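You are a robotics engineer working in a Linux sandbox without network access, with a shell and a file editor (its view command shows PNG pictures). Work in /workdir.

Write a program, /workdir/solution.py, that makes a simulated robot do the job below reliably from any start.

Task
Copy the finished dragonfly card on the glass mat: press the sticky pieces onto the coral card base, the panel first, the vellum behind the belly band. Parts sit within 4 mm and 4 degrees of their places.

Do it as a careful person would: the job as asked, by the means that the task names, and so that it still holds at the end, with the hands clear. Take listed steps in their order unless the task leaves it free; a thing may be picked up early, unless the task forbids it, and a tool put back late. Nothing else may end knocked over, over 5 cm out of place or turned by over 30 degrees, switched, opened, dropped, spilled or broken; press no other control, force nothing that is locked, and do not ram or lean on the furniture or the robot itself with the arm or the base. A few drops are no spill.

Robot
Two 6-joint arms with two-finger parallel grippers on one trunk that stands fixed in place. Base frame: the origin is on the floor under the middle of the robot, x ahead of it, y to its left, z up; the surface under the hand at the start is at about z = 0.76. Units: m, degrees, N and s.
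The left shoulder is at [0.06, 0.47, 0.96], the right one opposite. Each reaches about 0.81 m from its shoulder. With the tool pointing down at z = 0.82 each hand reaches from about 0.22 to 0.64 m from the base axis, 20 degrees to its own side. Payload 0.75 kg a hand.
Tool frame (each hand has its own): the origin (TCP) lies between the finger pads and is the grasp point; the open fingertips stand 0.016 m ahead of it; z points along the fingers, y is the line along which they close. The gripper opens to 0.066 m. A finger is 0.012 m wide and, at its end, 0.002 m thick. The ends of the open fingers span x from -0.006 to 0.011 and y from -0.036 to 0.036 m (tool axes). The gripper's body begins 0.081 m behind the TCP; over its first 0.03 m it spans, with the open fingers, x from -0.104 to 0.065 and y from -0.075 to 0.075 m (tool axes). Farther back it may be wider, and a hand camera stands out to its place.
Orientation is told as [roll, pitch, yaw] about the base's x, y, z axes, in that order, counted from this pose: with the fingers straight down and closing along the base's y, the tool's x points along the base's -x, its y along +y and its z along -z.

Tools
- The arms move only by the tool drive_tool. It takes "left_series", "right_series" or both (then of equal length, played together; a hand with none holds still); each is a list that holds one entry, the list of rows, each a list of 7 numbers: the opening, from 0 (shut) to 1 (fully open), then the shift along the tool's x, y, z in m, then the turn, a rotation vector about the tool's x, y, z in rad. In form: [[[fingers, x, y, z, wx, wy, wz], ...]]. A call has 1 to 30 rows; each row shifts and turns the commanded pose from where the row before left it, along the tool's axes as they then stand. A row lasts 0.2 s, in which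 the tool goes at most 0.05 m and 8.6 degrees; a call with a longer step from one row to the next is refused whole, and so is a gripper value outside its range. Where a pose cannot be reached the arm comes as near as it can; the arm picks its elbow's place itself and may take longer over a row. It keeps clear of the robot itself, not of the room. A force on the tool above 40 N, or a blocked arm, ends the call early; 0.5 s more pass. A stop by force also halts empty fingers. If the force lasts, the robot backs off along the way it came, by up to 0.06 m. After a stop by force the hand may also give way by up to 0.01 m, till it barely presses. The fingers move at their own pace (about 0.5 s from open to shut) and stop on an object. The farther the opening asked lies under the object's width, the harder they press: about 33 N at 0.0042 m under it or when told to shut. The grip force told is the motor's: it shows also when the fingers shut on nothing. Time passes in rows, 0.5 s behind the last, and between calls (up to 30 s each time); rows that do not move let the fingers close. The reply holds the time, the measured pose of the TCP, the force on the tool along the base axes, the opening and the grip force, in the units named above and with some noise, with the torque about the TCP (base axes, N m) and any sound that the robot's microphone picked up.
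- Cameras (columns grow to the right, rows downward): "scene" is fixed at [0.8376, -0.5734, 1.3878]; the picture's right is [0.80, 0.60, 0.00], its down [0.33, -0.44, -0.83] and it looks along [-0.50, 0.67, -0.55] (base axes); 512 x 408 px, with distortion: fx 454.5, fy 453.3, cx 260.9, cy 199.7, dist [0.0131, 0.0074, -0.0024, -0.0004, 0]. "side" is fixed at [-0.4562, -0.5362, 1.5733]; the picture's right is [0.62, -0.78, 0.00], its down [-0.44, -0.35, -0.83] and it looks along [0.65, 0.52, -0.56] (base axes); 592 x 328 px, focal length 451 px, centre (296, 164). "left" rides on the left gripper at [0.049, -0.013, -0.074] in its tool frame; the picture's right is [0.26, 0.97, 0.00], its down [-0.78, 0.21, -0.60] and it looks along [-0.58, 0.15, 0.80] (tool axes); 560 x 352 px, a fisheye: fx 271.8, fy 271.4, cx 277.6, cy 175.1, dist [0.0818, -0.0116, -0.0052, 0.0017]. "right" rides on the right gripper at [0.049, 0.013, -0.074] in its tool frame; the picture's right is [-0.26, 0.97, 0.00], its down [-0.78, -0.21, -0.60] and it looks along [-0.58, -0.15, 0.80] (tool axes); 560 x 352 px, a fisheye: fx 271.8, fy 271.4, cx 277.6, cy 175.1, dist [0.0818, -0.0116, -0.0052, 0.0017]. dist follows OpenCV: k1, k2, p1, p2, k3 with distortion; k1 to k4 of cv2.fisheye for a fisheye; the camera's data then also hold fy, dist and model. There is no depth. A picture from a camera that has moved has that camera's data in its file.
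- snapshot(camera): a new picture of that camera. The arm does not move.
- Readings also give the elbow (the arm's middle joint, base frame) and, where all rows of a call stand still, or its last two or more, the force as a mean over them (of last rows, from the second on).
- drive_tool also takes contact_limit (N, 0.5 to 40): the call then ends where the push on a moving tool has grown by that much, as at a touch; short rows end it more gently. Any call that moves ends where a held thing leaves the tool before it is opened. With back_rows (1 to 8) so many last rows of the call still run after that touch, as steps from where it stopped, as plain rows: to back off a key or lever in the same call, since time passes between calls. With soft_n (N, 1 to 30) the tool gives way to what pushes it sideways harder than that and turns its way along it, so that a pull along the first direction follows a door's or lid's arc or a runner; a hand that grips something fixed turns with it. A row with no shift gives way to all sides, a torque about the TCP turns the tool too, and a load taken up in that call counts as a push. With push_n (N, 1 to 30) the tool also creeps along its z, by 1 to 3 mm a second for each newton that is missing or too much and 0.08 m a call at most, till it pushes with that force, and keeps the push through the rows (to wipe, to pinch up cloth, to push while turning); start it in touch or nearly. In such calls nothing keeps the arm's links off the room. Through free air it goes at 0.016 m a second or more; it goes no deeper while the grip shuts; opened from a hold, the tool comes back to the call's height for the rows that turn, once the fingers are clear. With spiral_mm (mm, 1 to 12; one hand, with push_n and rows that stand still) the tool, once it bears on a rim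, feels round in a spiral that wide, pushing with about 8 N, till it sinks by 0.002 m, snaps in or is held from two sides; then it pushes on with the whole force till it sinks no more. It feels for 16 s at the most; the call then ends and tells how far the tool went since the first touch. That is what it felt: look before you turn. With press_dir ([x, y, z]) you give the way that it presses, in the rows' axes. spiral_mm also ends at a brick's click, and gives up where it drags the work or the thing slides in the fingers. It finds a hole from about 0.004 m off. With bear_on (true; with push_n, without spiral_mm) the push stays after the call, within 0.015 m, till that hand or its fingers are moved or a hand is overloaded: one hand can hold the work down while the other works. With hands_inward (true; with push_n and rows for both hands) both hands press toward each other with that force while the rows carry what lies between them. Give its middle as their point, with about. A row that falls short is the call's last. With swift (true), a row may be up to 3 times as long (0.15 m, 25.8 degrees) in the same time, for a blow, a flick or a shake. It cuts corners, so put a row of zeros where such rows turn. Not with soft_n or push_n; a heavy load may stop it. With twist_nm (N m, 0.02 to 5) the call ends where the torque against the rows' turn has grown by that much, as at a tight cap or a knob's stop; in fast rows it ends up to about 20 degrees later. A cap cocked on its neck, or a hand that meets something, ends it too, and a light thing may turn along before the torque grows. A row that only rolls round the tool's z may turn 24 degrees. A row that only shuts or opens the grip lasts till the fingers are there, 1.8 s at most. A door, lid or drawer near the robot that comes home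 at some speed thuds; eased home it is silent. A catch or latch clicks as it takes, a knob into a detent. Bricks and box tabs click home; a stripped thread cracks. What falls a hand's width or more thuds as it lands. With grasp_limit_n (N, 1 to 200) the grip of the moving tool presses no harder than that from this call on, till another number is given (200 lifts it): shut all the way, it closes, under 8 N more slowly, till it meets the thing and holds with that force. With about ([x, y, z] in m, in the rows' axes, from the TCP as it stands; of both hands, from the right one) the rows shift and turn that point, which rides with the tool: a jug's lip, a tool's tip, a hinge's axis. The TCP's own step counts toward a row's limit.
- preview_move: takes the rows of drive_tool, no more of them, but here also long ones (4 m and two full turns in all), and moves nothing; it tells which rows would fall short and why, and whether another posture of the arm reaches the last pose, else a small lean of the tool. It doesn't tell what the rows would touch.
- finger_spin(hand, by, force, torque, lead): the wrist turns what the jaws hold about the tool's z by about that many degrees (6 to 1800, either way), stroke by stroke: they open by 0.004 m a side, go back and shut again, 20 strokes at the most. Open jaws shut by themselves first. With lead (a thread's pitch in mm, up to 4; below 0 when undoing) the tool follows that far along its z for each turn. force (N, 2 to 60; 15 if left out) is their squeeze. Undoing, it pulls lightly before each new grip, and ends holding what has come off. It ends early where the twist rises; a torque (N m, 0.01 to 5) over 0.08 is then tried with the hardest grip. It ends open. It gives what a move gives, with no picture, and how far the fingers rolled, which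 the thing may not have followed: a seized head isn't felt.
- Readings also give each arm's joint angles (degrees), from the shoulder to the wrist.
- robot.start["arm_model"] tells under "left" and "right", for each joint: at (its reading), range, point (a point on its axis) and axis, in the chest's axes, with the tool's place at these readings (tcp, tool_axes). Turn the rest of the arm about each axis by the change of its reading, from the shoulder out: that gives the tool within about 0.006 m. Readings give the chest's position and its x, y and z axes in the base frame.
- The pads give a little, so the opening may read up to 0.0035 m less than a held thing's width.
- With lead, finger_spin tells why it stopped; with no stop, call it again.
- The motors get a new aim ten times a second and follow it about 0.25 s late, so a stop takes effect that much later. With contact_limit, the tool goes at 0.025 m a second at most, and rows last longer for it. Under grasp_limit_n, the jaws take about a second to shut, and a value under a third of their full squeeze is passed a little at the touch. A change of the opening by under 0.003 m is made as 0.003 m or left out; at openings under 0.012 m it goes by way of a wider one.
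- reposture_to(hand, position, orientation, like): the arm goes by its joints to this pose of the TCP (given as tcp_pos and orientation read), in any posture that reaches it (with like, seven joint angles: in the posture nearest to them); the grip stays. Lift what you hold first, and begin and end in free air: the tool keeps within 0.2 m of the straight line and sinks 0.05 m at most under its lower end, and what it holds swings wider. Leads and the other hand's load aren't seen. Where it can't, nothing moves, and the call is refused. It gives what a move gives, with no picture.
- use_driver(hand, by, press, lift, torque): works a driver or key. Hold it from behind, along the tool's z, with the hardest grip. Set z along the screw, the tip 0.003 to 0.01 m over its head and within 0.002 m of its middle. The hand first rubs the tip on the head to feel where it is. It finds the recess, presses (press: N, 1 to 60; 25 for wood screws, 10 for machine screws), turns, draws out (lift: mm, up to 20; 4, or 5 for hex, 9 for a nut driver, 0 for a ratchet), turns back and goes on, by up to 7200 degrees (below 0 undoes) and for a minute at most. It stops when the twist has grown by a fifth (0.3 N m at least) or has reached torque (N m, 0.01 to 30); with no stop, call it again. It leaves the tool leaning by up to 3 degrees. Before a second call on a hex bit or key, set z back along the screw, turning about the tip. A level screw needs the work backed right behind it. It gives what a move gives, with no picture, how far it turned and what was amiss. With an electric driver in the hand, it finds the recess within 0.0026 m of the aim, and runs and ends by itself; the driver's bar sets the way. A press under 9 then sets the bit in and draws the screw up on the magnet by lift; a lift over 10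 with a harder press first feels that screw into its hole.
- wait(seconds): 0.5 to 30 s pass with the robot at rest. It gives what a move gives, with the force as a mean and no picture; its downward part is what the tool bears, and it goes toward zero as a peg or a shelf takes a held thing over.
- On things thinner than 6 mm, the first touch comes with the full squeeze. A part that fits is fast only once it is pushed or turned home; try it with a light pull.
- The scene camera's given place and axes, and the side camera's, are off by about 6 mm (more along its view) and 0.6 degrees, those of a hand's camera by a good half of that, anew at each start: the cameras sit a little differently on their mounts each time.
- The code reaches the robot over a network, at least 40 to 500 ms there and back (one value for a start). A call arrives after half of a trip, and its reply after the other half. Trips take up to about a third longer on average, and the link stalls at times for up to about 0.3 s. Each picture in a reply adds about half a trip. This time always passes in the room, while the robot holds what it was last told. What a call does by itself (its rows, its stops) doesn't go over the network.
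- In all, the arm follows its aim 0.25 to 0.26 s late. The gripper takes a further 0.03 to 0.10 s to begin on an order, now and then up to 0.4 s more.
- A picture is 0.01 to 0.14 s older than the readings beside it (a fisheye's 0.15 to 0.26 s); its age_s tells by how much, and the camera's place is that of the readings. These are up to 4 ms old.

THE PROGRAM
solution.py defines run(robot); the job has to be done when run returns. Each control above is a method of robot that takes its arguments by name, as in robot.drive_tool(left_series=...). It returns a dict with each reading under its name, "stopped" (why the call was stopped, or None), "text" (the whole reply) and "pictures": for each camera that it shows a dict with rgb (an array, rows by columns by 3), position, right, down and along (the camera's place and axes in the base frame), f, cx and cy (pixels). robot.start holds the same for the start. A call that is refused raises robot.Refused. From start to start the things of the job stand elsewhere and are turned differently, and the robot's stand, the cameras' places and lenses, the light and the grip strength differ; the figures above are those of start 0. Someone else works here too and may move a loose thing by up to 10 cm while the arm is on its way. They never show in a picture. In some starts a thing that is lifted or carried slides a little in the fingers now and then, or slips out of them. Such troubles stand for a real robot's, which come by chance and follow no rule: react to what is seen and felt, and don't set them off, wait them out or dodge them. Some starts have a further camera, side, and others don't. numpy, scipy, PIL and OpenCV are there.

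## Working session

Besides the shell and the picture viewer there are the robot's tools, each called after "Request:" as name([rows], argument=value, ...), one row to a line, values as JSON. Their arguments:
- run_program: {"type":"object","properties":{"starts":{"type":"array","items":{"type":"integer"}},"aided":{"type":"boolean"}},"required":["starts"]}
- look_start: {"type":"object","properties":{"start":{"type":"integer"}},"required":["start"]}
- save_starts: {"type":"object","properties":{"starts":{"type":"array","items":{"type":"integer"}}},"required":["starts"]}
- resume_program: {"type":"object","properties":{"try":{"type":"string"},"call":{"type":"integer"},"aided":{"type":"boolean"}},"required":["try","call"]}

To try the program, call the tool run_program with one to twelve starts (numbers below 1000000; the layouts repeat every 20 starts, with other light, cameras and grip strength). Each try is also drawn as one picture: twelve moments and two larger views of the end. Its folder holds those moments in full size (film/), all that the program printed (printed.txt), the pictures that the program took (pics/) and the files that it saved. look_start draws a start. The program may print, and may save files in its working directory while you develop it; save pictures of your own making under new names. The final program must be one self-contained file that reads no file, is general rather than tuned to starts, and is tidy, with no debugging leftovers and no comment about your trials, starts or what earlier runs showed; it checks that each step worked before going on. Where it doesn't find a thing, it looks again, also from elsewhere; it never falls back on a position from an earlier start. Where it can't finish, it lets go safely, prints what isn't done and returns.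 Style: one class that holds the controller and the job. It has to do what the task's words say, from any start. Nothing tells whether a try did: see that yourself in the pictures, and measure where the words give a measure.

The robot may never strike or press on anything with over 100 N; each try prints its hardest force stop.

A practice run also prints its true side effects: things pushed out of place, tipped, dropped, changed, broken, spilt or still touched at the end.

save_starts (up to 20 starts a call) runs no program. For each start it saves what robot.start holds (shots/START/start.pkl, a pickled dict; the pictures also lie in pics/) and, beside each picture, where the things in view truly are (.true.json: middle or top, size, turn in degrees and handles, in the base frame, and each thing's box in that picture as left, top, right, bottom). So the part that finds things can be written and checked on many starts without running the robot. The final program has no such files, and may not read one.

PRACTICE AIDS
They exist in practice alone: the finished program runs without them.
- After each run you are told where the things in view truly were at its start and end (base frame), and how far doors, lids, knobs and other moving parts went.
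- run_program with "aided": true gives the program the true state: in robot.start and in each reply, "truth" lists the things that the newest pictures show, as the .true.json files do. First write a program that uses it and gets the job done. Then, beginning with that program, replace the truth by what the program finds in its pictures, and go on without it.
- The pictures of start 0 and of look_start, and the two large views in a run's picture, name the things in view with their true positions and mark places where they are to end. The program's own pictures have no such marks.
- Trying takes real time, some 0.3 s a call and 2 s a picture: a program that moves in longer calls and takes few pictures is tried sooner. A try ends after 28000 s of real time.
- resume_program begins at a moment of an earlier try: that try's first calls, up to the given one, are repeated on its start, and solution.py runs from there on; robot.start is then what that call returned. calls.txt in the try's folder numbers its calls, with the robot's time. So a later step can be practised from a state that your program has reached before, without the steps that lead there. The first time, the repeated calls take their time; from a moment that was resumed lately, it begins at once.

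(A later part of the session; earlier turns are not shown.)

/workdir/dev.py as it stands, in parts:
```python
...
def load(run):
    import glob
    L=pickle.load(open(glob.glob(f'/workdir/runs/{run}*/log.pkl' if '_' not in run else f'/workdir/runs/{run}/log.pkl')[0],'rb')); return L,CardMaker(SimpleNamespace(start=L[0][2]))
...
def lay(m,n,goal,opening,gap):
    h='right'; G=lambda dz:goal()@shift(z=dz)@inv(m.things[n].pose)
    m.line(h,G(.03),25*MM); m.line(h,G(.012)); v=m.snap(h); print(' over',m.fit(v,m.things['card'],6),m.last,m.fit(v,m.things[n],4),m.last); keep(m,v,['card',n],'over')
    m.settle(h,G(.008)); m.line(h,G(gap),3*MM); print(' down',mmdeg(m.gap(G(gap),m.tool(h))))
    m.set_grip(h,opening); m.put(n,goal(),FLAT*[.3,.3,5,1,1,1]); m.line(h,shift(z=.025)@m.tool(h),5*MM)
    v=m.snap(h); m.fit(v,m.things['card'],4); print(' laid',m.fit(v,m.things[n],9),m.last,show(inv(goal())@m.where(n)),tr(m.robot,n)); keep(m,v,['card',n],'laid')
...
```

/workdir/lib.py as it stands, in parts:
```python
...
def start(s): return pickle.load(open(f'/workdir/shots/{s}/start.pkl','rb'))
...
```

```bash
cd /workdir && cat e25.py; echo ------; cat e23.py; echo -----; cat t20.py; echo -----; cat t22.py; echo ----; cat t24.py; echo ----; cat sheet.py; ls runs; python3 -c "
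import lay; 
for k,v in enumerate(lay.LAY): print(k,v)" 2>&1 | head -30
```

```text
def run(robot):
    spy=Spy(robot); m=CardMaker(spy); spy.m=m; h='right'; a=m.arms[h]
    try:
        resync(m,h,[.38,.0,.9],[0,30,-90]); m.travel(h,tool_pose([.385,.1,.85],[0,30,-90]))
        qa=m.inverse(h,a.aim,m.angles(h))
        def go(j,d,rows):
            nonlocal qa
            e=np.eye(6)[j]*d*DEG; m.command(h,[m.forward(h,qa+e*k)[0] for k in np.linspace(0,1,rows+1)[1:]]); qa=qa+e
        def rd(j): return np.degrees(qa-m.angles(h))[j]
        def waits(j,n=5):
            out=[rd(j)]
            for s in (.5,.5,1,2,4)[:n]: m.now=spy.wait(seconds=s); out.append(rd(j))
            return np.array(out)
        for j,f in ((0,.15),(1,1.4),(2,.35)):
            print('JOINT',j)
            for d,rows in ((1+2*f,6),(-1-2*f,6),(1+2*f,1),(-1-2*f,1)): go(j,d,rows); print(' ramp',d,rows,waits(j))
            go(j,1+2*f,6); x=rd(j); go(j,-f,2); print(' relax',round(x,2),waits(j)+f)
            go(j,1+2*f,6); q0=m.angles(h); out=[]
            for k in range(6): go(j,.1,1); out.append(np.degrees(m.angles(h)-q0)[j])
            print(' same way .1',np.array(out)); q0=m.angles(h); out=[]; s=max(.05,f/5)
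            for k in range(16): go(j,-s,1); out.append(np.degrees(m.angles(h)-q0)[j])
            print(' back by',s,np.array(out))
    finally: spy.dump()
------
def run(robot):
    spy,m=resume(robot,'028',340); h='right'
    try:
        m.line(h,shift(z=.03)@m.tool(h))
        n='vellum'; m.put(n,m.where('card')@shift(0,-.044,.0025),FLAT*.1)
        m.set_grip(h,.06); G=lambda dz:tipat(flat(m.where(n))@shift(0,-.004,dz))
        m.line(h,G(.03)); m.line(h,G(.012)); v=m.snap(h); print(m.fit(v,m.things['card'],4),m.last); m.settle(h,G(.008)); m.line(h,G(-.003),2*MM,free=False)
        print(m.set_grip(h,0,10)); m.snap(h); T=m.tool(h)
        for z in (3,6,9,13,20):
            m.line(h,shift(z=z*MM)@T,1*MM); m.snap(h); print(z,tr(spy,'card'),tr(spy,'panel'))
        m.line(h,shift(z=.2)@m.tool(h),8*MM); T=m.tool(h); B=shift(*T[:3,3])@turn(z=-90*DEG)
        for a in (0,25,45,60,75,90):
            m.line(h,B@turn(y=a*DEG)@inv(B)@T,8*MM); m.snap(h); spy.snapshot(camera='scene'); print(a,[tr(spy,k) and tr(spy,k)[:3] for k in ('label','band','small dragonfly','butterfly')])
    finally: spy.dump()
-----
exec(open('core.py').read()); exec(open('dev.py').read())
import sys
L,m=load(sys.argv[1]); a,b=int(sys.argv[2]),int(sys.argv[3]); names=sys.argv[4:]
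last=None
for i,(n,kw,r,st) in enumerate(L):
    if i<a or i>b: continue
    t={x['name']:x for x in r.get('truth') or []}
    s=' '.join(str((t[TN[k]]['centre'],t[TN[k]]['yaw'],t[TN[k]]['tilt'])) if TN[k] in t else '-' for k in names)
    if 'right_tcp_pos' in r and st:
        restore(m,L,i); T=m.tool('right'); tip=(inv(m.things['card'].pose)@T@shift(*TIP))[:3,3]*1e3
        print(i,n[:5],tip.round(1),r['right_gripper_width'],r['right_ft_force'][2],s)
    else: print(i,n[:5],s)
-----
exec(open('core.py').read()); exec(open('dev.py').read())
import sys
L,m=load(sys.argv[1]); a,b=int(sys.argv[2]),int(sys.argv[3]); h=sys.argv[4] if len(sys.argv)>4 else 'right'
prev=None
for i,(n,kw,r,st) in enumerate(L):
    if i<a or i>b or h+'_series' not in kw: continue
    restore(m,L,i); A=m.arms[h]; q=m.angles(h); qa=m.inverse(h,A.aim,q)
    print(i,len(kw[h+'_series'][0]),'%.1f'%r['time_s'],'moved',np.degrees(q-prev)[:3] if prev is not None else '','way',A.way[:3].astype(int),'seen',np.degrees(qa-q),'pred',np.degrees(A.slack[:3,0]+A.way[:3]*A.slack[:3,1]),'fr',np.degrees(A.slack[1:3,1]))
    prev=q
----
src=open('core.py').read(); dev=open('dev.py').read()
variants={'plain':"view.rgb @ thing.colour",
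 'log':"np.log(view.rgb+12) @ thing.colour*130",
 'norm8':"(view.rgb @ thing.colour)*150/(cv2.GaussianBlur(view.rgb.max(axis=2)*view.clear,(0,0),8)/(cv2.GaussianBlur(view.clear,(0,0),8)+1e-3)+12)",
}
for name,ex in variants.items():
    exec(src.replace("        image = view.rgb @ thing.colour\n","        image = "+ex+"\n")); exec(dev)
    print(name)
    for run,lo in (('023',90),('024',0),('027',150),('028',192)):
        L,m0=load(run); out=[]
        for i in snaps(L):
            if i<lo or L[i][1]['camera']!='right' or not L[i][3]: continue
            held=[n for n,(p,hd) in L[i][3]['things'].items() if hd=='right' and n!='vellum']
            r=[l[2] for l in L[:i] if 'right_gripper_width' in l[2]][-1]
            if len(held)!=1 or not .01<r['right_gripper_width']<.05 or abs(r['right_gripper_width']*1e3-GR[held[0]][2])>2.5: continue
            n=held[0]; m=CardMaker(SimpleNamespace(start=L[0][2])); v=restore(m,L,i); m.doubt*=1e-3
            if n=='butterfly': m.things[n].pose=m.things[n].pose@turn(z=9*DEG)
            m.loosen(n,FLAT*[.2,.2,10,40,40,1]); ok=m.fit(v,m.things[n],6,share=.3)
            t=[x for x in L[i][2]['truth'] if x['name']==TN[n]][0]; C=[x for x in L[0][2]['truth'] if x['name']==TN['card']][0]
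            out.append('%s %d/%d %s'%(n[:3],*m.last[:2],(show(m.where(n))[[0,1,5]]-[t['centre'][0]*1e3,t['centre'][1]*1e3,t['yaw']]).round().astype(int).tolist()))
        print('  ',run,'; '.join(out[:9]))
----
import sys,glob,cv2,lib
run=sys.argv[1]; k=float(sys.argv[2]); n=int(sys.argv[3]); pats=sys.argv[4:] or ['o*']
fs=[f for p in pats for f in sorted(glob.glob(f'runs/{run}*/{p}.png'))]
ims=[lib.lab(cv2.resize(cv2.imread(f)[...,::-1],None,fx=k,fy=k,interpolation=cv2.INTER_AREA),f.split('/')[1][-8:]+' '+f.split('/')[-1][:-4]) for f in fs]
lib.save('v/a.png',lib.tile(ims,n)); print(len(fs))
002_start1
003_start0
004_start0
005_start0
006_start0
007_start0
008_start0
009_start0
010_start0
011_start0
012_start0
013_start0
014_start0
015_start0
016_start0
017_start0
018_start0
019_start0
020_start0
021_start0
022_start0
023_start0
024_start0
025_start0
026_start0
027_start0
028_start0
029_start0
030_start0
031_start0
032_start0
0 [(0.377, 0.284, -90.0), (0.385, 0.1, -90.0), (0.371, -0.134, -95.0)]
1 [(0.385, 0.287, -83.0), (0.385, 0.1, -90.0), (0.356, -0.159, -86.0)]
2 [(0.349, 0.212, -92.0), (0.385, 0.0, -90.0), (0.364, -0.235, -91.0)]
3 [(0.361, 0.217, -93.0), (0.385, 0.0, -90.0), (0.365, -0.23, -82.0)]
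4 [(0.421, 0.171, -90.0), (0.435, 0.0, -90.0), (0.41, -0.248, -92.0)]
5 [(0.362, 0.301, -93.0), (0.385, 0.1, -90.0), (0.366, -0.139, -91.0)]
6 [(0.377, 0.312, -90.0), (0.385, 0.1, -90.0), (0.359, -0.157, -90.0)]
7 [(0.41, 0.285, -99.0), (0.435, 0.05, -90.0), (0.416, -0.207, -89.0)]
8 [(0.387, 0.156, -96.0), (0.385, -0.05, -90.0), (0.368, -0.293, -81.0)]
9 [(0.378, 0.287, -90.0), (0.385, 0.1, -90.0), (0.365, -0.13, -87.0)]
10 [(0.377, 0.118, -88.0), (0.385, -0.1, -90.0), (0.358, -0.37, -91.0)]
11 [(0.368, 0.226, -93.0), (0.385, 0.05, -90.0), (0.386, -0.199, -84.0)]
12 [(0.36, 0.224, -90.0), (0.385, 0.0, -90.0), (0.367, -0.23, -82.0)]
13 [(0.369, 0.197, -90.0), (0.385, 0.0, -90.0), (0.359, -0.251, -94.0)]
14 [(0.382, 0.209, -89.0), (0.385, 0.0, -90.0), (0.348, -0.214, -91.0)]
15 [(0.368, 0.329, -93.0), (0.385, 0.1, -90.0), (0.357, -0.134, -90.0)]
16 [(0.366, 0.215, -95.0), (0.385, 0.0, -90.0), (0.359, -0.253, -90.0)]
17 [(0.367, 0.274, -90.0), (0.385, 0.1, -90.0), (0.361, -0.164, -83.0)]
18 [(0.371, 0.234, -102.0), (0.385, 0.0, -90.0), (0.391, -0.27, -90.0)]
19 [(0.351, 0.301, -87.0), (0.385, 0.1, -90.0), (0.366, -0.181, -84.0)]
```

View /workdir/start0/pics/000_scene.png

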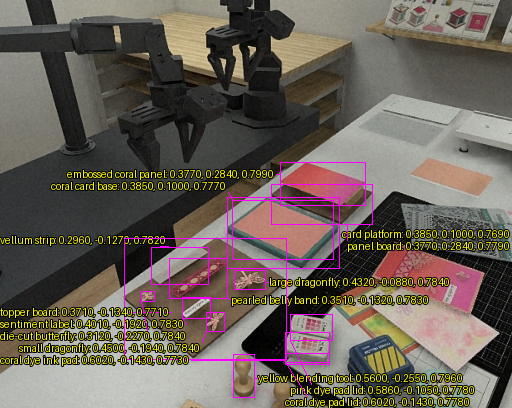

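```bash
cd /workdir && for i in 18 19 20 21 22; do echo "--- e$i"; cat e$i.py; done; ls runs/028_start0 | head -50; cat runs/032_start0/printed.txt | cut -c1-220
```

```text
--- e18
def run(robot):
    spy,m=resume(robot,'019',68); h='right'
    try:
        n='label'; fetch(m,n,.002,5,33); goal=lambda:m.where('card')@shift(*np.array(PLACE[n])*MM)
        for F in (0,10):
            lay(m,n,goal,.026,.001)
            if F: press(m,flat(m.where(n)),F,33,hold=15)
            m.set_grip(h,.032); G=lambda dz:tipat(flat(m.where(n))@shift(0,0,dz),33)
            m.line(h,G(.012)); v=m.snap(h); m.fit(v,m.things[n],6); m.settle(h,G(.006)); m.line(h,G(-.002),3*MM); m.settle(h,G(-.002),tries=2); m.set_grip(h,0,8)
            m.put(n,inv(m.tool(h))@m.where(n),FLAT*[.2,.2,5,40,40,1],h); T=m.tool(h); q=m.angles(h); e=m.inverse(h,shift(z=.012)@T,q)-m.arms[h].offsets
            for k in range(1,11):
                m.follow(h,[q+(e-q)*k/10],free=False); g,per=gauge(m,h); print(F,k,round((m.tool(h)-T)[2,3]*1e3,1),g[1:5],m.now['right_ft_force'][2],m.now[h+'_gripper_width'])
            print(per); m.line(h,shift(z=.025)@T)
        lay(m,n,goal,.026,.001)
        n='vellum'; m.line(h,shift(z=.03)@m.tool(h),25*MM); m.set_grip(h,.045)
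        m.travel(h,lean(m.where('board')@shift(SEAT[n][0]*MM,SEAT[n][1]*MM,.1))); v=m.snap(h); m.fit(v,m.things['board'],9)
        m.put(n,m.where('board')@shift(*np.array(SEAT[n])*MM),FLAT*[.1,.1,2,1,1,.5])
        force,depth=5,.010
        G=lambda dz,x=.047:tipat(flat(m.where(n))@shift(x,0,dz))
        m.line(h,G(.03,0),25*MM); m.line(h,G(.012,0)); v=m.snap(h); print('TRY',m.fit(v,m.things[n],9),m.last)
        m.line(h,G(.012)); m.settle(h,G(.008)); m.line(h,G(-depth),4*MM); m.settle(h,G(-depth),tries=2); print(' down',mmdeg(m.gap(G(-depth),m.tool(h))))
        m.set_grip(h,0,force)
        for dz in (0,3,6,9,12,16,20,25,30,40,50):
            if dz: m.line(h,G(dz*MM-depth,.047-dz**2/200*MM),2*MM,free=False)
            v=m.snap(h); keep(m,v,[],'v'+str(dz)); print('  ',round((m.tool(h)[2,3]-G(-depth)[2,3])*1e3,1),gauge(m,h)[0][3].round(2),m.now[h+'_gripper_width'],tr(spy,n),tr(spy,'board'))
            if m.now[h+'_gripper_width']<.024 or tr(spy,'board')[2]>5: break
        print(gauge(m,h)[1])
    finally: spy.dump()
--- e19
def run(robot):
    spy,m=resume(robot,'019',68); h='right'
    def state(tag,*ns):
        v=m.snap(h); m.loosen('card',FLAT*[.3,.3,1,1,1,.3]); ok=[m.fit(v,m.things['card'],9)]
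        for n in ns: m.loosen(n,FLAT*[.3,.3,1,1,1,.3]); ok.append(m.fit(v,m.things[n],9))
        print(tag,ok,tr(spy,'card')[:2],[(tr(spy,n)[:2],show(inv(m.where('card'))@m.where(n))[[0,1,5]]) for n in ns])
    try:
        m.set_grip(h,0,5); G=lambda x,dz:tipat(flat(m.where('card'))@shift(x,0,dz),20)
        m.line(h,G(.07,.02)); state('before','panel'); m.settle(h,G(.072,.008)); m.line(h,G(.072,-.0005),3*MM); m.settle(h,G(.072,-.0005),tries=2)
        m.line(h,G(.070,-.0003),1*MM); m.line(h,G(.07,.02)); state('card pushed?','panel')
        m.settle(h,G(.07,.006)); m.line(h,G(.07,.0008),2*MM); m.settle(h,G(.07,.0008),.5*MM,tries=3); print(mmdeg(m.gap(G(.07,.0008),m.tool(h))))
        m.line(h,G(.061,.0008),1*MM,free=False); print(mmdeg(m.gap(G(.061,.0008),m.tool(h))),gauge(m,h)[0]); m.line(h,G(.07,.02)); state('panel pushed','panel')
        n='label'; fetch(m,n,.002,5,33); goal=lambda:m.where('card')@shift(*np.array(PLACE[n])*MM)
        lay(m,n,goal,.026,.001); press(m,flat(m.where(n)),10,33,hold=15)
        m.set_grip(h,.032); G=lambda dz,y=0:tipat(flat(m.where(n))@shift(0,y,dz),33)
        m.line(h,G(.012)); state('pressed','panel',n); m.settle(h,G(.006)); m.line(h,G(-.0015),3*MM); m.settle(h,G(-.0015),tries=2)
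        m.line(h,G(-.0015,.014),1*MM,free=False); print(mmdeg(m.gap(G(-.0015,.014),m.tool(h)))); m.line(h,G(.015,.005)); state('label pushed','panel',n)
        n='vellum'; m.line(h,shift(z=.03)@m.tool(h),25*MM); m.set_grip(h,.045)
        m.travel(h,lean(m.where('board')@shift(SEAT[n][0]*MM,SEAT[n][1]*MM,.1))); v=m.snap(h); m.fit(v,m.things['board'],9)
        m.put(n,m.where('board')@shift(*np.array(SEAT[n])*MM),FLAT*[.1,.1,2,1,1,.5])
        for x,steps in ((0,((0,5),(0,10),(0,15),(3,15),(6,15),(10,15))),(.015,((3,0),(6,0),(10,0),(15,0),(25,0)))):
            depth=.007; G=lambda dz,r=0:tipat(flat(m.where(n))@shift(x,.0055,dz)@turn(x=-r*DEG)@shift(0,-.0055,-depth))
            m.line(h,G(.03),25*MM); m.line(h,G(.019)); m.loosen(n,FLAT*[.3,.3,1,1,1,1]); v=m.snap(h); print('TRY',x,m.fit(v,m.things[n],9),m.last)
            m.settle(h,G(.015)); m.line(h,G(0),4*MM); m.settle(h,G(0),tries=2); m.set_grip(h,0,4)
            for dz,r in steps:
                m.line(h,G(dz*MM,r),3*MM,free=False)
                v=m.snap(h); keep(m,v,[],'v'+str(dz)); print('  ',dz,r,round((m.tool(h)[2,3]-G(0,r)[2,3])*1e3,1),m.now[h+'_gripper_width'],tr(spy,n),tr(spy,'board')[2:])
                if m.now[h+'_gripper_width']<.024: break
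            m.line(h,G(0),3*MM); m.set_grip(h,.045); m.line(h,G(.03),5*MM)
    finally: spy.dump()
--- e20
def run(robot):
    spy,m=resume(robot,'019',68); h='right'
    try:
        m.set_grip(h,0,5); G=lambda x,dz,y=0:tipat(flat(m.where('card'))@shift(x,y,dz),25)
        m.line(h,G(.07,.02)); v=m.snap(h); m.fit(v,m.things['card'],4); m.fit(v,m.things['panel'],4); print('before',tr(spy,'panel'),tr(spy,'card'))
        m.settle(h,G(.07,.006)); m.line(h,G(.07,.0008),2*MM); m.settle(h,G(.07,.0008),.5*MM,tries=3)
        for x in (.062,.058,.054):
            m.line(h,G(x,.0008,(.07-x)*.7),1*MM,free=False); m.snap(h); print(x,show(inv(m.where('card'))@m.tool(h)@shift(*TIP))[:3],m.now['right_ft_force'],tr(spy,'panel'),tr(spy,'card'))
        m.line(h,G(.07,.02))
        n='vellum'; m.line(h,shift(z=.03)@m.tool(h),25*MM); m.set_grip(h,.045)
        m.travel(h,lean(m.where('board')@shift(SEAT[n][0]*MM,SEAT[n][1]*MM,.1))); v=m.snap(h); m.fit(v,m.things['board'],9)
        m.put(n,m.where('board')@shift(*np.array(SEAT[n])*MM),FLAT*[.1,.1,2,1,1,.5])
        x=.014; depth=.007; G=lambda dz:tipat(flat(m.where(n))@shift(x,0,dz-depth))
        m.line(h,G(.03),25*MM); m.line(h,G(.019)); v=m.snap(h); print('TRY',x,m.fit(v,m.things[n],9),m.last)
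        m.settle(h,G(.015)); m.line(h,G(0),4*MM); m.settle(h,G(0),tries=2); m.set_grip(h,0,4)
        def look(tag): v=m.snap(h); keep(m,v,[],'v'+tag); print('  ',tag,round((m.tool(h)@shift(*TIP))[2,3]*1e3+depth*1e3,1),m.now[h+'_gripper_width'],tr(spy,n),tr(spy,'board')[2:])
        for dz in (10,25,35,45,60):
            m.line(h,G(dz*MM),3*MM); look(str(dz))
        G=lambda dz:tipat(flat(m.where('card'))@shift(x,-.044,.002+dz-depth))
        m.line(h,G(.06))
        for dz in (45,30,20,13,8):
            m.line(h,G(dz*MM),3*MM); look('d%d'%dz); keep(m,m.snap('scene') if 0 else m.snap(h),[],'x') if 0 else 0
        m.set_grip(h,.04); m.line(h,G(.04),5*MM); look('end')
    finally: spy.dump()
--- e21
def run(robot):
    spy,m=resume(robot,'026',117); h='right'
    try:
        v=m.snap(h); print(m.fit(v,m.things['card'],4),m.last,m.fit(v,m.things['panel'],4),m.last)
        n='vellum'; goal=lambda:m.where('card')@shift(*np.array(PLACE[n])*MM); m.put(n,goal(),FLAT*[.3,.3,3,1,1,1])
        m.line(h,tipat(goal()@shift(z=.04))); v=m.snap(h); print(m.fit(v,m.things[n],6),m.last); keep(m,v,['card',n],'vel')
        for x in (0,.045,-.045): press(m,flat(m.where(n))@shift(x=x),10,30,hold=8)
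        m.snap(h); print(tr(spy,n))
        for n,tip in (('band',30),('label',33)):
            fetch(m,n,.002,4,tip); w=GR[n][2]*MM
            lay(m,n,goal,w+.013,.001)
            for x in ((0,.04,-.04) if n=='band' else (0,.015,-.015)): press(m,flat(m.where(n))@shift(x=x),10,tip,hold=8)
            m.snap(h); print(' PRESSED',tr(spy,n),tr(spy,'card'))
            P=m.where(n); grasp(m,n,w+.018,.002,4,tip=tip,look=False); print(tr(spy,'card'))
            if tr(spy,n)[0][2]<.79: print('STUCK'); m.put(n,P,FLAT*.1)
            else: print('LOOSE'); lay(m,n,goal,w+.013,.001)
    finally: spy.dump()
--- e22
def run(robot):
    spy,m=resume(robot,'027',191); h='right'
    try:
        for n,tip,yaw,F in (('large dragonfly',32,-16,10),('label',33,0,10),('small dragonfly',30,22.5,5),('butterfly',36,-23,10)):
            goal=lambda:m.where('card')@shift(*np.array(PLACE[n])*MM)
            fetch(m,n,.0025,4,tip,yaw); w=GR[n][2]*MM
            lay(m,n,goal,w+.013,.001)
            press(m,flat(m.where(n))@shift(*np.array(PAD[n])*MM),F,tip,min(yaw,0),hold=8)
            m.snap(h); print(' PRESSED',tr(spy,n),tr(spy,'card'))
        n='band'; grasp(m,n,.045,.002,10,off=(20,0),look=False); print(tr(spy,'card'))
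        m.line(h,shift(z=.13)@m.tool(h),8*MM); T=m.tool(h); B=m.where(n)
        for a in (25,50,70):
            m.line(h,B@turn(x=-a*DEG)@inv(B)@T,8*MM); m.snap(h); spy.snapshot(camera='scene'); print(a,[tr(spy,k) for k in ('card','label','large dragonfly','small dragonfly','butterfly')])
    finally: spy.dump()
calls.txt
film
film.png
log.pkl
o01_hover.png
o02_lift.png
o03_over.png
o04_laid.png
o05_hover.png
o06_lift.png
o07_over.png
o08_laid.png
o09_hover.png
o10_lift.png
o11_over.png
o12_laid.png
o13_hover.png
o14_lift.png
o15_over.png
o16_laid.png
pics
printed.txt
solution.py
JOINT 0
 ramp 1.3 6 [0.09 0.08 0.07 0.07 0.05 0.02]
 ramp -1.3 6 [-0.08 -0.03 -0.05 -0.03 -0.01  0.01]
 ramp 1.3 1 [ 0.09  0.07  0.05  0.02 -0.   -0.01]
 ramp -1.3 1 [-0.24 -0.22 -0.22 -0.21 -0.2  -0.18]
 relax -0.04 [-0.06 -0.06 -0.06 -0.05 -0.03 -0.02]
 same way .1 [0.02 0.1  0.22 0.23 0.34 0.46]
 back by 0.05 [ 0.01  0.02  0.01  0.07  0.08  0.06  0.06  0.05  0.06 -0.11 -0.12 -0.21 -0.28 -0.29 -0.34 -0.34]
JOINT 1
 ramp 3.8 6 [-0.75 -0.81 -0.83 -0.92 -0.95 -1.03]
 ramp -3.8 6 [-3.41 -3.24 -3.17 -3.08 -3.01 -2.85]
 ramp 3.8 1 [-0.25 -0.38 -0.36 -0.43 -0.48 -0.6 ]
 ramp -3.8 1 [-3.12 -2.92 -2.88 -2.76 -2.66 -2.52]
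 relax -0.56 [-0.8  -0.79 -0.81 -0.76 -0.74 -0.71]
 same way .1 [0.01 0.01 0.06 0.08 0.07 0.04]
 back by 0.27999999999999997 [ 0.01  0.02 -0.09 -0.1  -0.12 -0.12 -0.2  -0.23 -0.3  -0.3  -0.31 -0.3  -0.32 -0.32 -0.35 -0.41]
JOINT 2
 ramp 1.7 6 [0.32 0.23 0.23 0.15 0.39 0.46]
 ramp -1.7 6 [1.13 1.25 1.32 1.35 1.43 1.47]
 ramp 1.7 1 [0.96 0.89 0.87 0.77 0.76 0.66]
 ramp -1.7 1 [0.56 0.86 0.92 1.05 1.07 1.12]
 relax 0.54 [1.26 1.3  1.38 1.45 1.53 1.55]
 same way .1 [0.11 0.18 0.86 0.95 1.4  1.31]
 back by 0.06999999999999999 [-0.06 -0.08 -0.19 -0.2  -0.23 -0.28 -0.29 -0.37 -0.42 -0.41 -0.4  -0.4  -0.56 -0.98 -1.01 -1.08]
```

```bash
cd /workdir && cat runs/028_start0/printed.txt | cut -c1-200 | head -70; python3 - <<'E'
import pickle
s=pickle.load(open('shots/0/start.pkl','rb'))
print(s.keys())
print(s['arm_model']['right'])
print({k:(v if k!='rgb' else v.shape) for k,v in s['pictures']['scene'].items()})
E
```

```text
resumed; differs by [-0.  0.  0.]
large dragonfly hover True (112, 117, 117) [435.67 -90.3  785.93  -0.    -0.   -95.44]
 down [-1.54  0.52 -0.81 -0.18 -0.2   0.04]
 grip 0.0465 2.8 [-1.17 -0.23  0.3  -0.14 -0.14 -0.12]
STOPPED 211 stopped in row 3 (right hand): the held thing left the tool; the commanded pose is now the measured one
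 lifted False (35, 71, 117) [435.32 -88.97 798.28   0.01   0.27 -95.6 ] 0.0184 ([0.432, -0.088, 0.784], -95.0, 0, [0.782, 0.786])
 board ([0.372, -0.134, 0.771], -95.0, 0, [0.76, 0.782])
 over True (49, 50, 156) False (5, 49, 117)
 down [ 1.12  0.3   0.21  0.07 -0.13  0.03]
 laid False (10, 117, 117) [-0.01 -0.22 -0.    0.    0.   -0.14] ([0.432, -0.088, 0.784], -95.0, 0, [0.782, 0.786])
 touch [-0.43 -1.54 -3.47  0.01  0.36  0.03] None
 push 10 [ 0.    2.96  0.98 -1.4   1.63  0.  ] moved [-0.05 -0.34 -0.13 -0.36 -0.57  0.26] [2.32, 7.05, 21.74]
 PRESSED ([0.432, -0.088, 0.784], -95.0, 0, [0.782, 0.786]) ([0.385, 0.1, 0.777], -90.0, 0, [0.776, 0.778])
label hover True (113, 113, 113) [ 405.12 -194.29  784.41    0.     -0.01  -95.2 ]
 down [ 1.64  0.81  0.82  0.12 -0.33  0.08]
 grip 0.0129 4.1 [-0.02  0.66  1.06  0.17 -0.25 -0.  ]
 lifted False (38, 72, 113) [ 406.64 -194.39  810.49    0.6     0.24  -95.55] 0.0129 ([0.404, -0.192, 0.81], -95.0, 1, [0.808, 0.811])
 board ([0.372, -0.134, 0.771], -95.0, 0, [0.76, 0.782])
 over True (53, 60, 156) True (69, 72, 113)
 down [-0.36  0.17  0.6   0.02 -0.06  0.02]
 laid True (113, 113, 113) [ 0.29 -0.62  0.37 -0.    0.    0.22] ([0.433, 0.066, 0.781], -89.0, 0, [0.78, 0.782])
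 touch [ 0.86 -0.61 -0.02 -0.23  0.15 -0.2 ] None
 push 10 [ 0.    2.86  0.92 -4.13  0.93  0.  ] moved [-0.05  0.06 -0.56 -1.08 -1.76  1.16] [-0.62, 5.62, 19.93]
 PRESSED ([0.433, 0.066, 0.781], -89.0, 0, [0.78, 0.782]) ([0.385, 0.1, 0.777], -90.0, 0, [0.776, 0.778])
small dragonfly hover True (121, 126, 126) [ 454.94 -195.5   785.85   -0.01   -0.01  -95.53]
 down [-0.17 -0.59 -2.43 -0.19  0.22  0.12]
 grip 0.0226 3.9 [-0.55 -0.56 -1.76 -0.16  0.17  0.15]
 lifted True (70, 112, 126) [ 453.94 -195.19  810.1    -0.38    0.12  -95.62] 0.0226 ([0.451, -0.193, 0.809], -95.0, 0, [0.807, 0.811])
 board ([0.372, -0.134, 0.771], -95.0, 0, [0.76, 0.782])
 over True (52, 53, 156) True (86, 113, 126)
 down [-0.93 -0.15 -0.41 -0.35  0.46  0.05]
 laid True (123, 126, 126) [ 0.14 -1.07  0.22 -0.    0.    0.12] ([0.395, 0.068, 0.782], -89.0, 0, [0.78, 0.784])
 touch [ 0.32 -0.33  0.14  0.23  0.05  0.05] None
 push 5 [ 0.    1.38  0.45 -1.74  0.47  0.  ] moved [-0.14 -0.06 -0.11 -0.24 -0.69  0.4 ] [2.99, 4.39, 14.22]
 PRESSED ([0.395, 0.068, 0.782], -89.0, 0, [0.78, 0.784]) ([0.385, 0.1, 0.777], -90.0, 0, [0.776, 0.778])
butterfly hover True (87, 88, 88) [ 316.6  -230.25  785.94   -0.01   -0.01  -95.05]
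 down [ 0.14  0.39  0.34  0.38  0.05 -0.11]
 grip 0.0186 4.5 [ 0.01 -0.5   0.83  0.34  0.1   0.08]
 lifted False (14, 61, 88) [ 317.81 -231.2   811.5     0.11    0.23  -95.23] 0.0186 ([0.316, -0.227, 0.81], -86.0, 1, [0.808, 0.813])
 board ([0.372, -0.134, 0.771], -95.0, 0, [0.76, 0.782])
 over True (46, 46, 156) False (12, 59, 88)
 down [-0.08 -1.14 -0.52 -0.27  0.13  0.02]
 laid True (88, 88, 88) [-0.9   1.29  0.55  0.01  0.    9.1 ] ([0.443, 0.132, 0.782], -80.0, 0, [0.78, 0.784])
 touch [ 0.29  0.26  0.32  0.22  0.18 -0.01] None
 push 10 [ 0.    3.14  1.04 -2.82  1.65  0.  ] moved [-0.46 -1.41 -0.67 -0.11 -0.9   0.37] None
 PRESSED ([0.443, 0.131, 0.782], -80.0, 0, [0.78, 0.784]) ([0.385, 0.1, 0.777], -90.0, 0, [0.776, 0.778])
band hover False (27, 148, 148) [342.91 100.85 781.42  -0.02   0.02 -90.41]
 down [-0.23 -0.16  1.84  0.24  0.11 -0.13]
 grip 0.0 0.9 [ 0.9   0.73  2.65  0.39 -0.02 -0.  ]
 lifted False (30, 53, 148) [344.13 100.86 808.43   0.39   0.18 -90.33] 0.0 ([0.335, 0.103, 0.781], -92.0, 0, [0.781, 0.782])
([0.386, 0.1, 0.777], -90.0, 0, [0.776, 0.778])
25 [([0.386, 0.1, 0.777], -90.0, 0, [0.776, 0.778]), ([0.434, 0.066, 0.781], -89.0, 0, [0.78, 0.782]), ([0.432, -0.088, 0.784], -95.0, 0, [0.782, 0.786]), ([0.397, 0.068, 0.782], -89.0, 0, [0.78, 0.78
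Traceback (most recent call last):
  File "solution.py", line 663, in run
    m.line(h,B@turn(x=-a*DEG)@inv(B)@T,8*MM); m.snap(h); spy.snapshot(camera='scene'); print(a,[tr(spy,k) for k in ('card','label','large dragonfly','small dragonfly','butterfly')])
    ~~~~~~^^^^^^^^^^^^^^^^^^^^^^^^^^^^^^^^^^
  File "solution.py", line 235, in line
    angles = self.inverse(hand, pose, angles)
  File "solution.py", line 153, in inverse
    raise RuntimeError(f'the {hand} hand cannot reach {goal[:3, 3].round(3)}')
RuntimeError: the right hand cannot reach [0.36 0.07 0.95]
dict_keys(['stopped', 'text', 'time_s', 'left_tcp_pos', 'left_orientation', 'left_ft_force', 'left_wrist_torque', 'left_gripper_width', 'left_grasp_force', 'left_joint angles', 'left_elbow', 'right_tcp_pos', 'right_orientation', 'right_ft_force', 'right_wrist_torque', 'right_gripper_width', 'right_grasp_force', 'right_joint angles', 'right_elbow', 'chest position', 'chest axes', 'pictures', 'arm_model'])
{'at': [51.23, 12.94, 0.0, 78.98, 0.05, 88.71, 51.13], 'range': [[-175.0, 175.0], [-104.0, 70.0], [0.0, 0.0], [2.0, 178.0], [-175.0, 175.0], [-105.0, 126.0], [-175.0, 175.0]], 'point': [[0.06, -0.47, -0.0481], [0.06, -0.47, 0.0], [0.06, -0.47, 0.0], [0.1384, -0.3724, 0.2791], [0.2636, -0.2165, 0.2724], [0.3262, -0.1386, 0.269], [0.3254, -0.1395, 0.1643]], 'axis': [[0.0, 0.0, 1.0], [-0.7796, 0.6262, 0.0], [0.0, 0.0, 0.0], [-0.7796, 0.6262, 0.0], [0.6259, 0.7792, -0.0334], [-0.7796, 0.6262, 0.0009], [-0.0075, -0.008, -0.9999]], 'slides': [False, False, False, False, False, False, False], 'tcp': [0.3247, -0.1402, 0.0693], 'tool_axes': [[-1.0, -0.001, 0.0067], [-0.001, 1.0, -0.008], [-0.0067, -0.008, -0.9999]]}
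{'position': array([ 0.8376, -0.5734,  1.3878]), 'right': array([0.7982, 0.6024, 0.    ]), 'down': array([ 0.3326, -0.4406, -0.8338]), 'along': array([-0.5023,  0.6655, -0.5521]), 'f': 454.5, 'cx': 260.9, 'cy': 199.7, 'fy': 453.3, 'dist': array([ 0.0131,  0.0074, -0.0024, -0.0004,  0.    ]), 'model': 'radial', 'age_s': 0.069, 'rgb': (408, 512, 3)}
```

```bash
cd /workdir && ls runs/019*/ runs/018*/ && cat runs/019*/printed.txt | cut -c1-200 && python3 sheet.py 019 0.42 3
```

```text
runs/018_start0/:
calls.txt
film
film.png
log.pkl
o01_survey.png
o02_card.png
o03_hover.png
o04_lift.png
o05_over.png
o06_laid.png
o07_hover.png
o08_lift.png
o09_over.png
o10_laid.png
o11_hover.png
o12_lift.png
o13_over.png
o14_laid.png
o15_hover.png
o16_lift.png
o17_over.png
o18_laid.png
o19_hover.png
o20_lift.png
pics
printed.txt
solution.py

runs/019_start0/:
calls.txt
film
film.png
log.pkl
o01_survey.png
o02_card.png
o03_over.png
o04_over.png
o05_low.png
o06_end.png
o07_hover.png
o08_lift.png
o09_over.png
o10_laid.png
o11_hover.png
o12_lift.png
o13_over.png
o14_laid.png
o15_over.png
o16_laid.png
o17_hover.png
o18_lift.png
o19_hover.png
o20_lift.png
o21_over.png
o22_laid.png
o23_over.png
o24_laid.png
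o25_hover.png
o26_lift.png
o27_over.png
o28_laid.png
o29_over.png
o30_laid.png
o31_hover.png
o32_lift.png
pics
printed.txt
solution.py
fingers True (92, 102, 102)
board 0.3226328194141388 True (87, 89, 176) [ 364.79 -134.11  766.     -0.      0.    -94.81]
card 0.6450879573822021 True (122, 123, 156) [382.56  95.14 778.    -0.     0.   -89.18]
fingers True (78, 102, 102)
panel 0.6979901194572449 True (120, 120, 148) True (86, 86, 156) [379.52 279.3  800.    -0.     0.   -90.47]
True (107, 108, 148) True (84, 84, 156)
True (98, 98, 148)
True (64, 66, 148)
[381.35 279.82 800.04  -0.01   0.   -90.52]
True (43, 43, 156) True (85, 118, 148) [ 9.79 -2.12 39.25 -1.1  32.3   0.26] ([0.382, 0.091, 0.82], -89.0, 32, [0.786, 0.853])
True (43, 43, 156) True (83, 125, 148) [10.3   0.94 36.85 -0.23 32.29  0.04] ([0.386, 0.091, 0.818], -89.0, 32, [0.783, 0.853])
edge [3.53 0.78 6.7 ]
low True (49, 55, 156) True (113, 131, 148) [-0.16 -0.32  5.67 -0.05  5.15  0.53] ([0.385, 0.1, 0.785], -89.0, 6, [0.777, 0.792])
 push 2 [ 0.    0.54  0.17 -0.77  0.14  0.  ] moved [-0.36 -0.32 -1.11 -0.08 -0.2   0.33] [-0.46, 0.73, 7.34]
True (50, 52, 156) True (51, 52, 148) [ 0.62  0.88  1.97  0.01 -0.01  0.02] ([0.386, 0.099, 0.779], -90.0, 0, [0.778, 0.78])
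 touch [-0.29 -0.13  0.92  0.11  0.11  0.35] None
 push 8 [ 0.    2.3   0.75 -3.09  0.83  0.  ] moved [-0.01 -0.11 -0.33 -0.55 -1.33  1.  ] [-4.4, -0.33, 16.62]
pressed ([0.386, 0.099, 0.779], -90.0, 0, [0.778, 0.78]) ([0.385, 0.1, 0.777], -90.0, 0, [0.776, 0.778])
vellum hover True (138, 138, 148) [ 298.69 -129.16  782.15    0.     -0.01  -95.11]
 down [ 0.21  1.59  0.98  0.39 -0.13  0.12]
 first 0.0268
 grip 0.0268 3.3
STOPPED 83 stopped in row 4 (right hand): the held thing left the tool; the commanded pose is now the measured one
 lifted False (39, 73, 148) [ 299.25 -129.94  798.16    0.22   -0.07  -95.21] 0.0 ([0.297, -0.127, 0.782], -95.0, 0, [0.781, 0.783])
 over True (39, 39, 156) False (0, 55, 148)
 down [-0.3  -0.4   0.5   0.07  0.27  0.02]
 laid False (10, 93, 148) [ 0.02 -0.    0.   -0.   -0.    0.  ] ([0.297, -0.127, 0.782], -95.0, 0, [0.781, 0.783])
 touch [ 0.83  2.31  0.08  0.51 -0.26  0.06] None
 push 8 [ 0.    2.24  0.73 -2.29  0.92  0.  ] moved [ 0.05  0.41 -0.41 -0.52 -0.93  0.97] [1.08, 1.51, 20.1]
 PRESSED 8 ([0.297, -0.127, 0.782], -95.0, 0, [0.781, 0.783]) ([0.386, 0.099, 0.779], -90.0, 0, [0.778, 0.78]) ([0.385, 0.1, 0.777], -90.0, 0, [0.776, 0.778])
band hover True (139, 139, 148) [ 353.52 -134.53  782.35    0.01    0.    -95.26]
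 down [-0.32 -0.26 -0.87 -0.04  0.24 -0.06]
 first 0.0266
 grip 0.0268 2.5
 lifted True (104, 105, 148) [ 354.03 -135.02  808.81    0.18    0.68  -95.91] 0.0266 ([0.352, -0.131, 0.81], -96.0, 1, [0.809, 0.811])
 over True (41, 45, 156) True (102, 105, 148)
 down [ 0.01 -0.12  2.77  0.14  0.07 -0.26]
 laid True (137, 137, 148) [ 0.13  0.73 -0.49  0.    0.   -0.19] ([0.341, 0.1, 0.78], -90.0, 0, [0.78, 0.781])
 touch [-0.48 -0.2   1.11  0.08  0.2  -0.1 ] None
 push 4 [ 0.    1.11  0.36 -1.14  0.45  0.  ] moved [ 0.25  0.43 -0.25  0.02 -0.29  0.15] [2.71, 5.68, 11.13]
 PRESSED 4 ([0.341, 0.1, 0.78], -90.0, 0, [0.78, 0.781]) ([0.385, 0.099, 0.779], -90.0, 0, [0.778, 0.78]) ([0.384, 0.1, 0.777], -90.0, 0, [0.776, 0.778])
band hover True (130, 137, 148) [344.47  97.37 780.61   0.02   0.02 -90.43]
 down [ 0.82  0.02  1.59  0.12  0.12 -0.06]
 first 0.0262
 grip 0.0262 9.1
 lifted True (109, 110, 148) [345.8   97.28 803.64   0.36   0.39 -90.51] 0.0262 ([0.343, 0.1, 0.804], -90.0, 0, [0.803, 0.805])
NOT STUCK
 over True (45, 50, 156) True (107, 110, 148)
 down [ 0.45 -0.22 -0.22  0.03  0.04 -0.06]
 laid True (148, 148, 148) [ 0.06  0.85 -0.38  0.01  0.   -0.03] ([0.341, 0.1, 0.78], -90.0, 0, [0.78, 0.781])
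large dragonfly hover True (115, 117, 117) [433.66 -90.56 786.04   0.01   0.   -95.42]
 down [ 0.34  0.1   0.07 -0.05 -0.03  0.01]
 first 0.0465
 grip 0.0465 4.3
 lifted True (79, 114, 117) [436.24 -89.7  813.32   0.27   0.97 -95.44] 0.0465 ([0.434, -0.087, 0.812], -95.0, 1, [0.809, 0.815])
the right hand cannot reach [0.35 0.12 0.82]
small dragonfly hover True (125, 126, 126) [ 452.8  -196.74  785.87    0.01    0.    -95.76]
 down [-0.29 -0.16  0.01 -0.12  0.11 -0.09]
 first 0.0224
 grip 0.0224 6.8
 lifted True (85, 115, 126) [ 454.04 -195.99  811.05    0.07    0.31  -95.78] 0.0224 ([0.452, -0.194, 0.81], -96.0, 0, [0.808, 0.812])
 over True (52, 52, 156) True (95, 115, 126)
 down [ 1.12  0.6   1.95  0.22 -0.15 -0.  ]
 laid True (126, 126, 126) [-0.33  1.16  0.34 -0.    0.   -0.02] ([0.397, 0.068, 0.782], -90.0, 0, [0.78, 0.784])
 touch [ 0.35 -0.74  0.57 -0.18  0.16 -0.31] None
 push 2 [ 0.    0.55  0.18 -0.77  0.17  0.  ] moved [ 0.2   0.24 -0.19 -0.11 -0.08 -0.06] [-4.45, -3.48, 9.71]
 PRESSED 2 ([0.397, 0.068, 0.782], -90.0, 0, [0.78, 0.784]) ([0.385, 0.099, 0.779], -90.0, 0, [0.778, 0.78]) ([0.385, 0.1, 0.777], -90.0, 0, [0.776, 0.778])
small dragonfly hover True (126, 126, 126) [400.52  65.83 784.29   0.01   0.01 -90.24]
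 down [-0.18  0.18 -0.74 -0.13 -0.12  0.07]
 first 0.0222
 grip 0.0222 8.7
 lifted True (77, 116, 126) [402.55  66.87 809.55   0.18  -0.13 -90.11] 0.0222 ([0.399, 0.069, 0.808], -89.0, 0, [0.805, 0.81])
NOT STUCK
 over True (54, 54, 156) True (93, 116, 126)
 down [-0.78  0.66  0.97  0.2  -0.    0.25]
 laid True (124, 126, 126) [-0.56 -0.81  0.23 -0.    0.    0.29] ([0.396, 0.069, 0.782], -89.0, 0, [0.78, 0.784])
label hover True (113, 113, 113) [ 403.54 -194.92  784.51    0.      0.02  -95.57]
 down [-0.67 -0.11 -0.26 -0.13  0.13 -0.01]
 first 0.0131
 grip 0.0131 3.3
 lifted False (38, 71, 113) [ 404.6  -195.36  809.82    0.17    0.01  -95.76] 0.0131 ([0.403, -0.192, 0.809], -95.0, 0, [0.808, 0.81])
 over True (62, 62, 156) True (67, 72, 113)
 down [ 0.12 -0.43 -0.39 -0.12  0.3  -0.32]
 laid True (113, 113, 113) [ 1.22  0.1   0.14 -0.    0.   -0.26] ([0.434, 0.065, 0.781], -90.0, 0, [0.78, 0.782])
 touch [ 0.27 -0.14  0.18  0.02 -0.01 -0.3 ] None
 push 4 [ 0.    1.14  0.37 -1.71  0.36  0.  ] moved [ 0.02 -0.   -0.34 -0.16 -0.38  0.28] [2.11, 3.04, 12.15]
 PRESSED 4 ([0.434, 0.065, 0.781], -90.0, 0, [0.78, 0.782]) ([0.387, 0.1, 0.779], -90.0, 0, [0.778, 0.78]) ([0.386, 0.101, 0.777], -90.0, 0, [0.776, 0.778])
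label hover True (113, 113, 113) [436.44  62.23 782.58   0.02   0.   -90.43]
 down [-0.91 -0.21 -0.27  0.01  0.12  0.33]
 first 0.0129
 grip 0.0129 7.4
 lifted True (52, 71, 113) [433.69  62.48 808.5    0.38   1.63 -90.07] 0.0129 ([0.432, 0.066, 0.807], -90.0, 0, [0.806, 0.809])
NOT STUCK
 over True (59, 60, 156) True (67, 70, 113)
 down [-1.09 -0.68 -1.56 -0.36  0.32 -0.02]
 laid True (113, 113, 113) [ 0.69 -1.27  0.25 -0.   -0.    0.19] ([0.433, 0.066, 0.781], -90.0, 0, [0.78, 0.782])
butterfly hover True (81, 88, 88) [ 314.71 -230.16  785.92    0.      0.02  -95.67]
 down [-0.47  0.69 -0.32 -0.03  0.01 -0.02]
 first 0.0184
 grip 0.0184 6.9
 lifted False (18, 58, 88) [ 315.02 -228.09  812.45    0.07    0.3   -95.53] 0.0184 ([0.313, -0.223, 0.811], -92.0, 3, [0.808, 0.814])
the right hand cannot reach [0.42 0.08 0.82]
32
```

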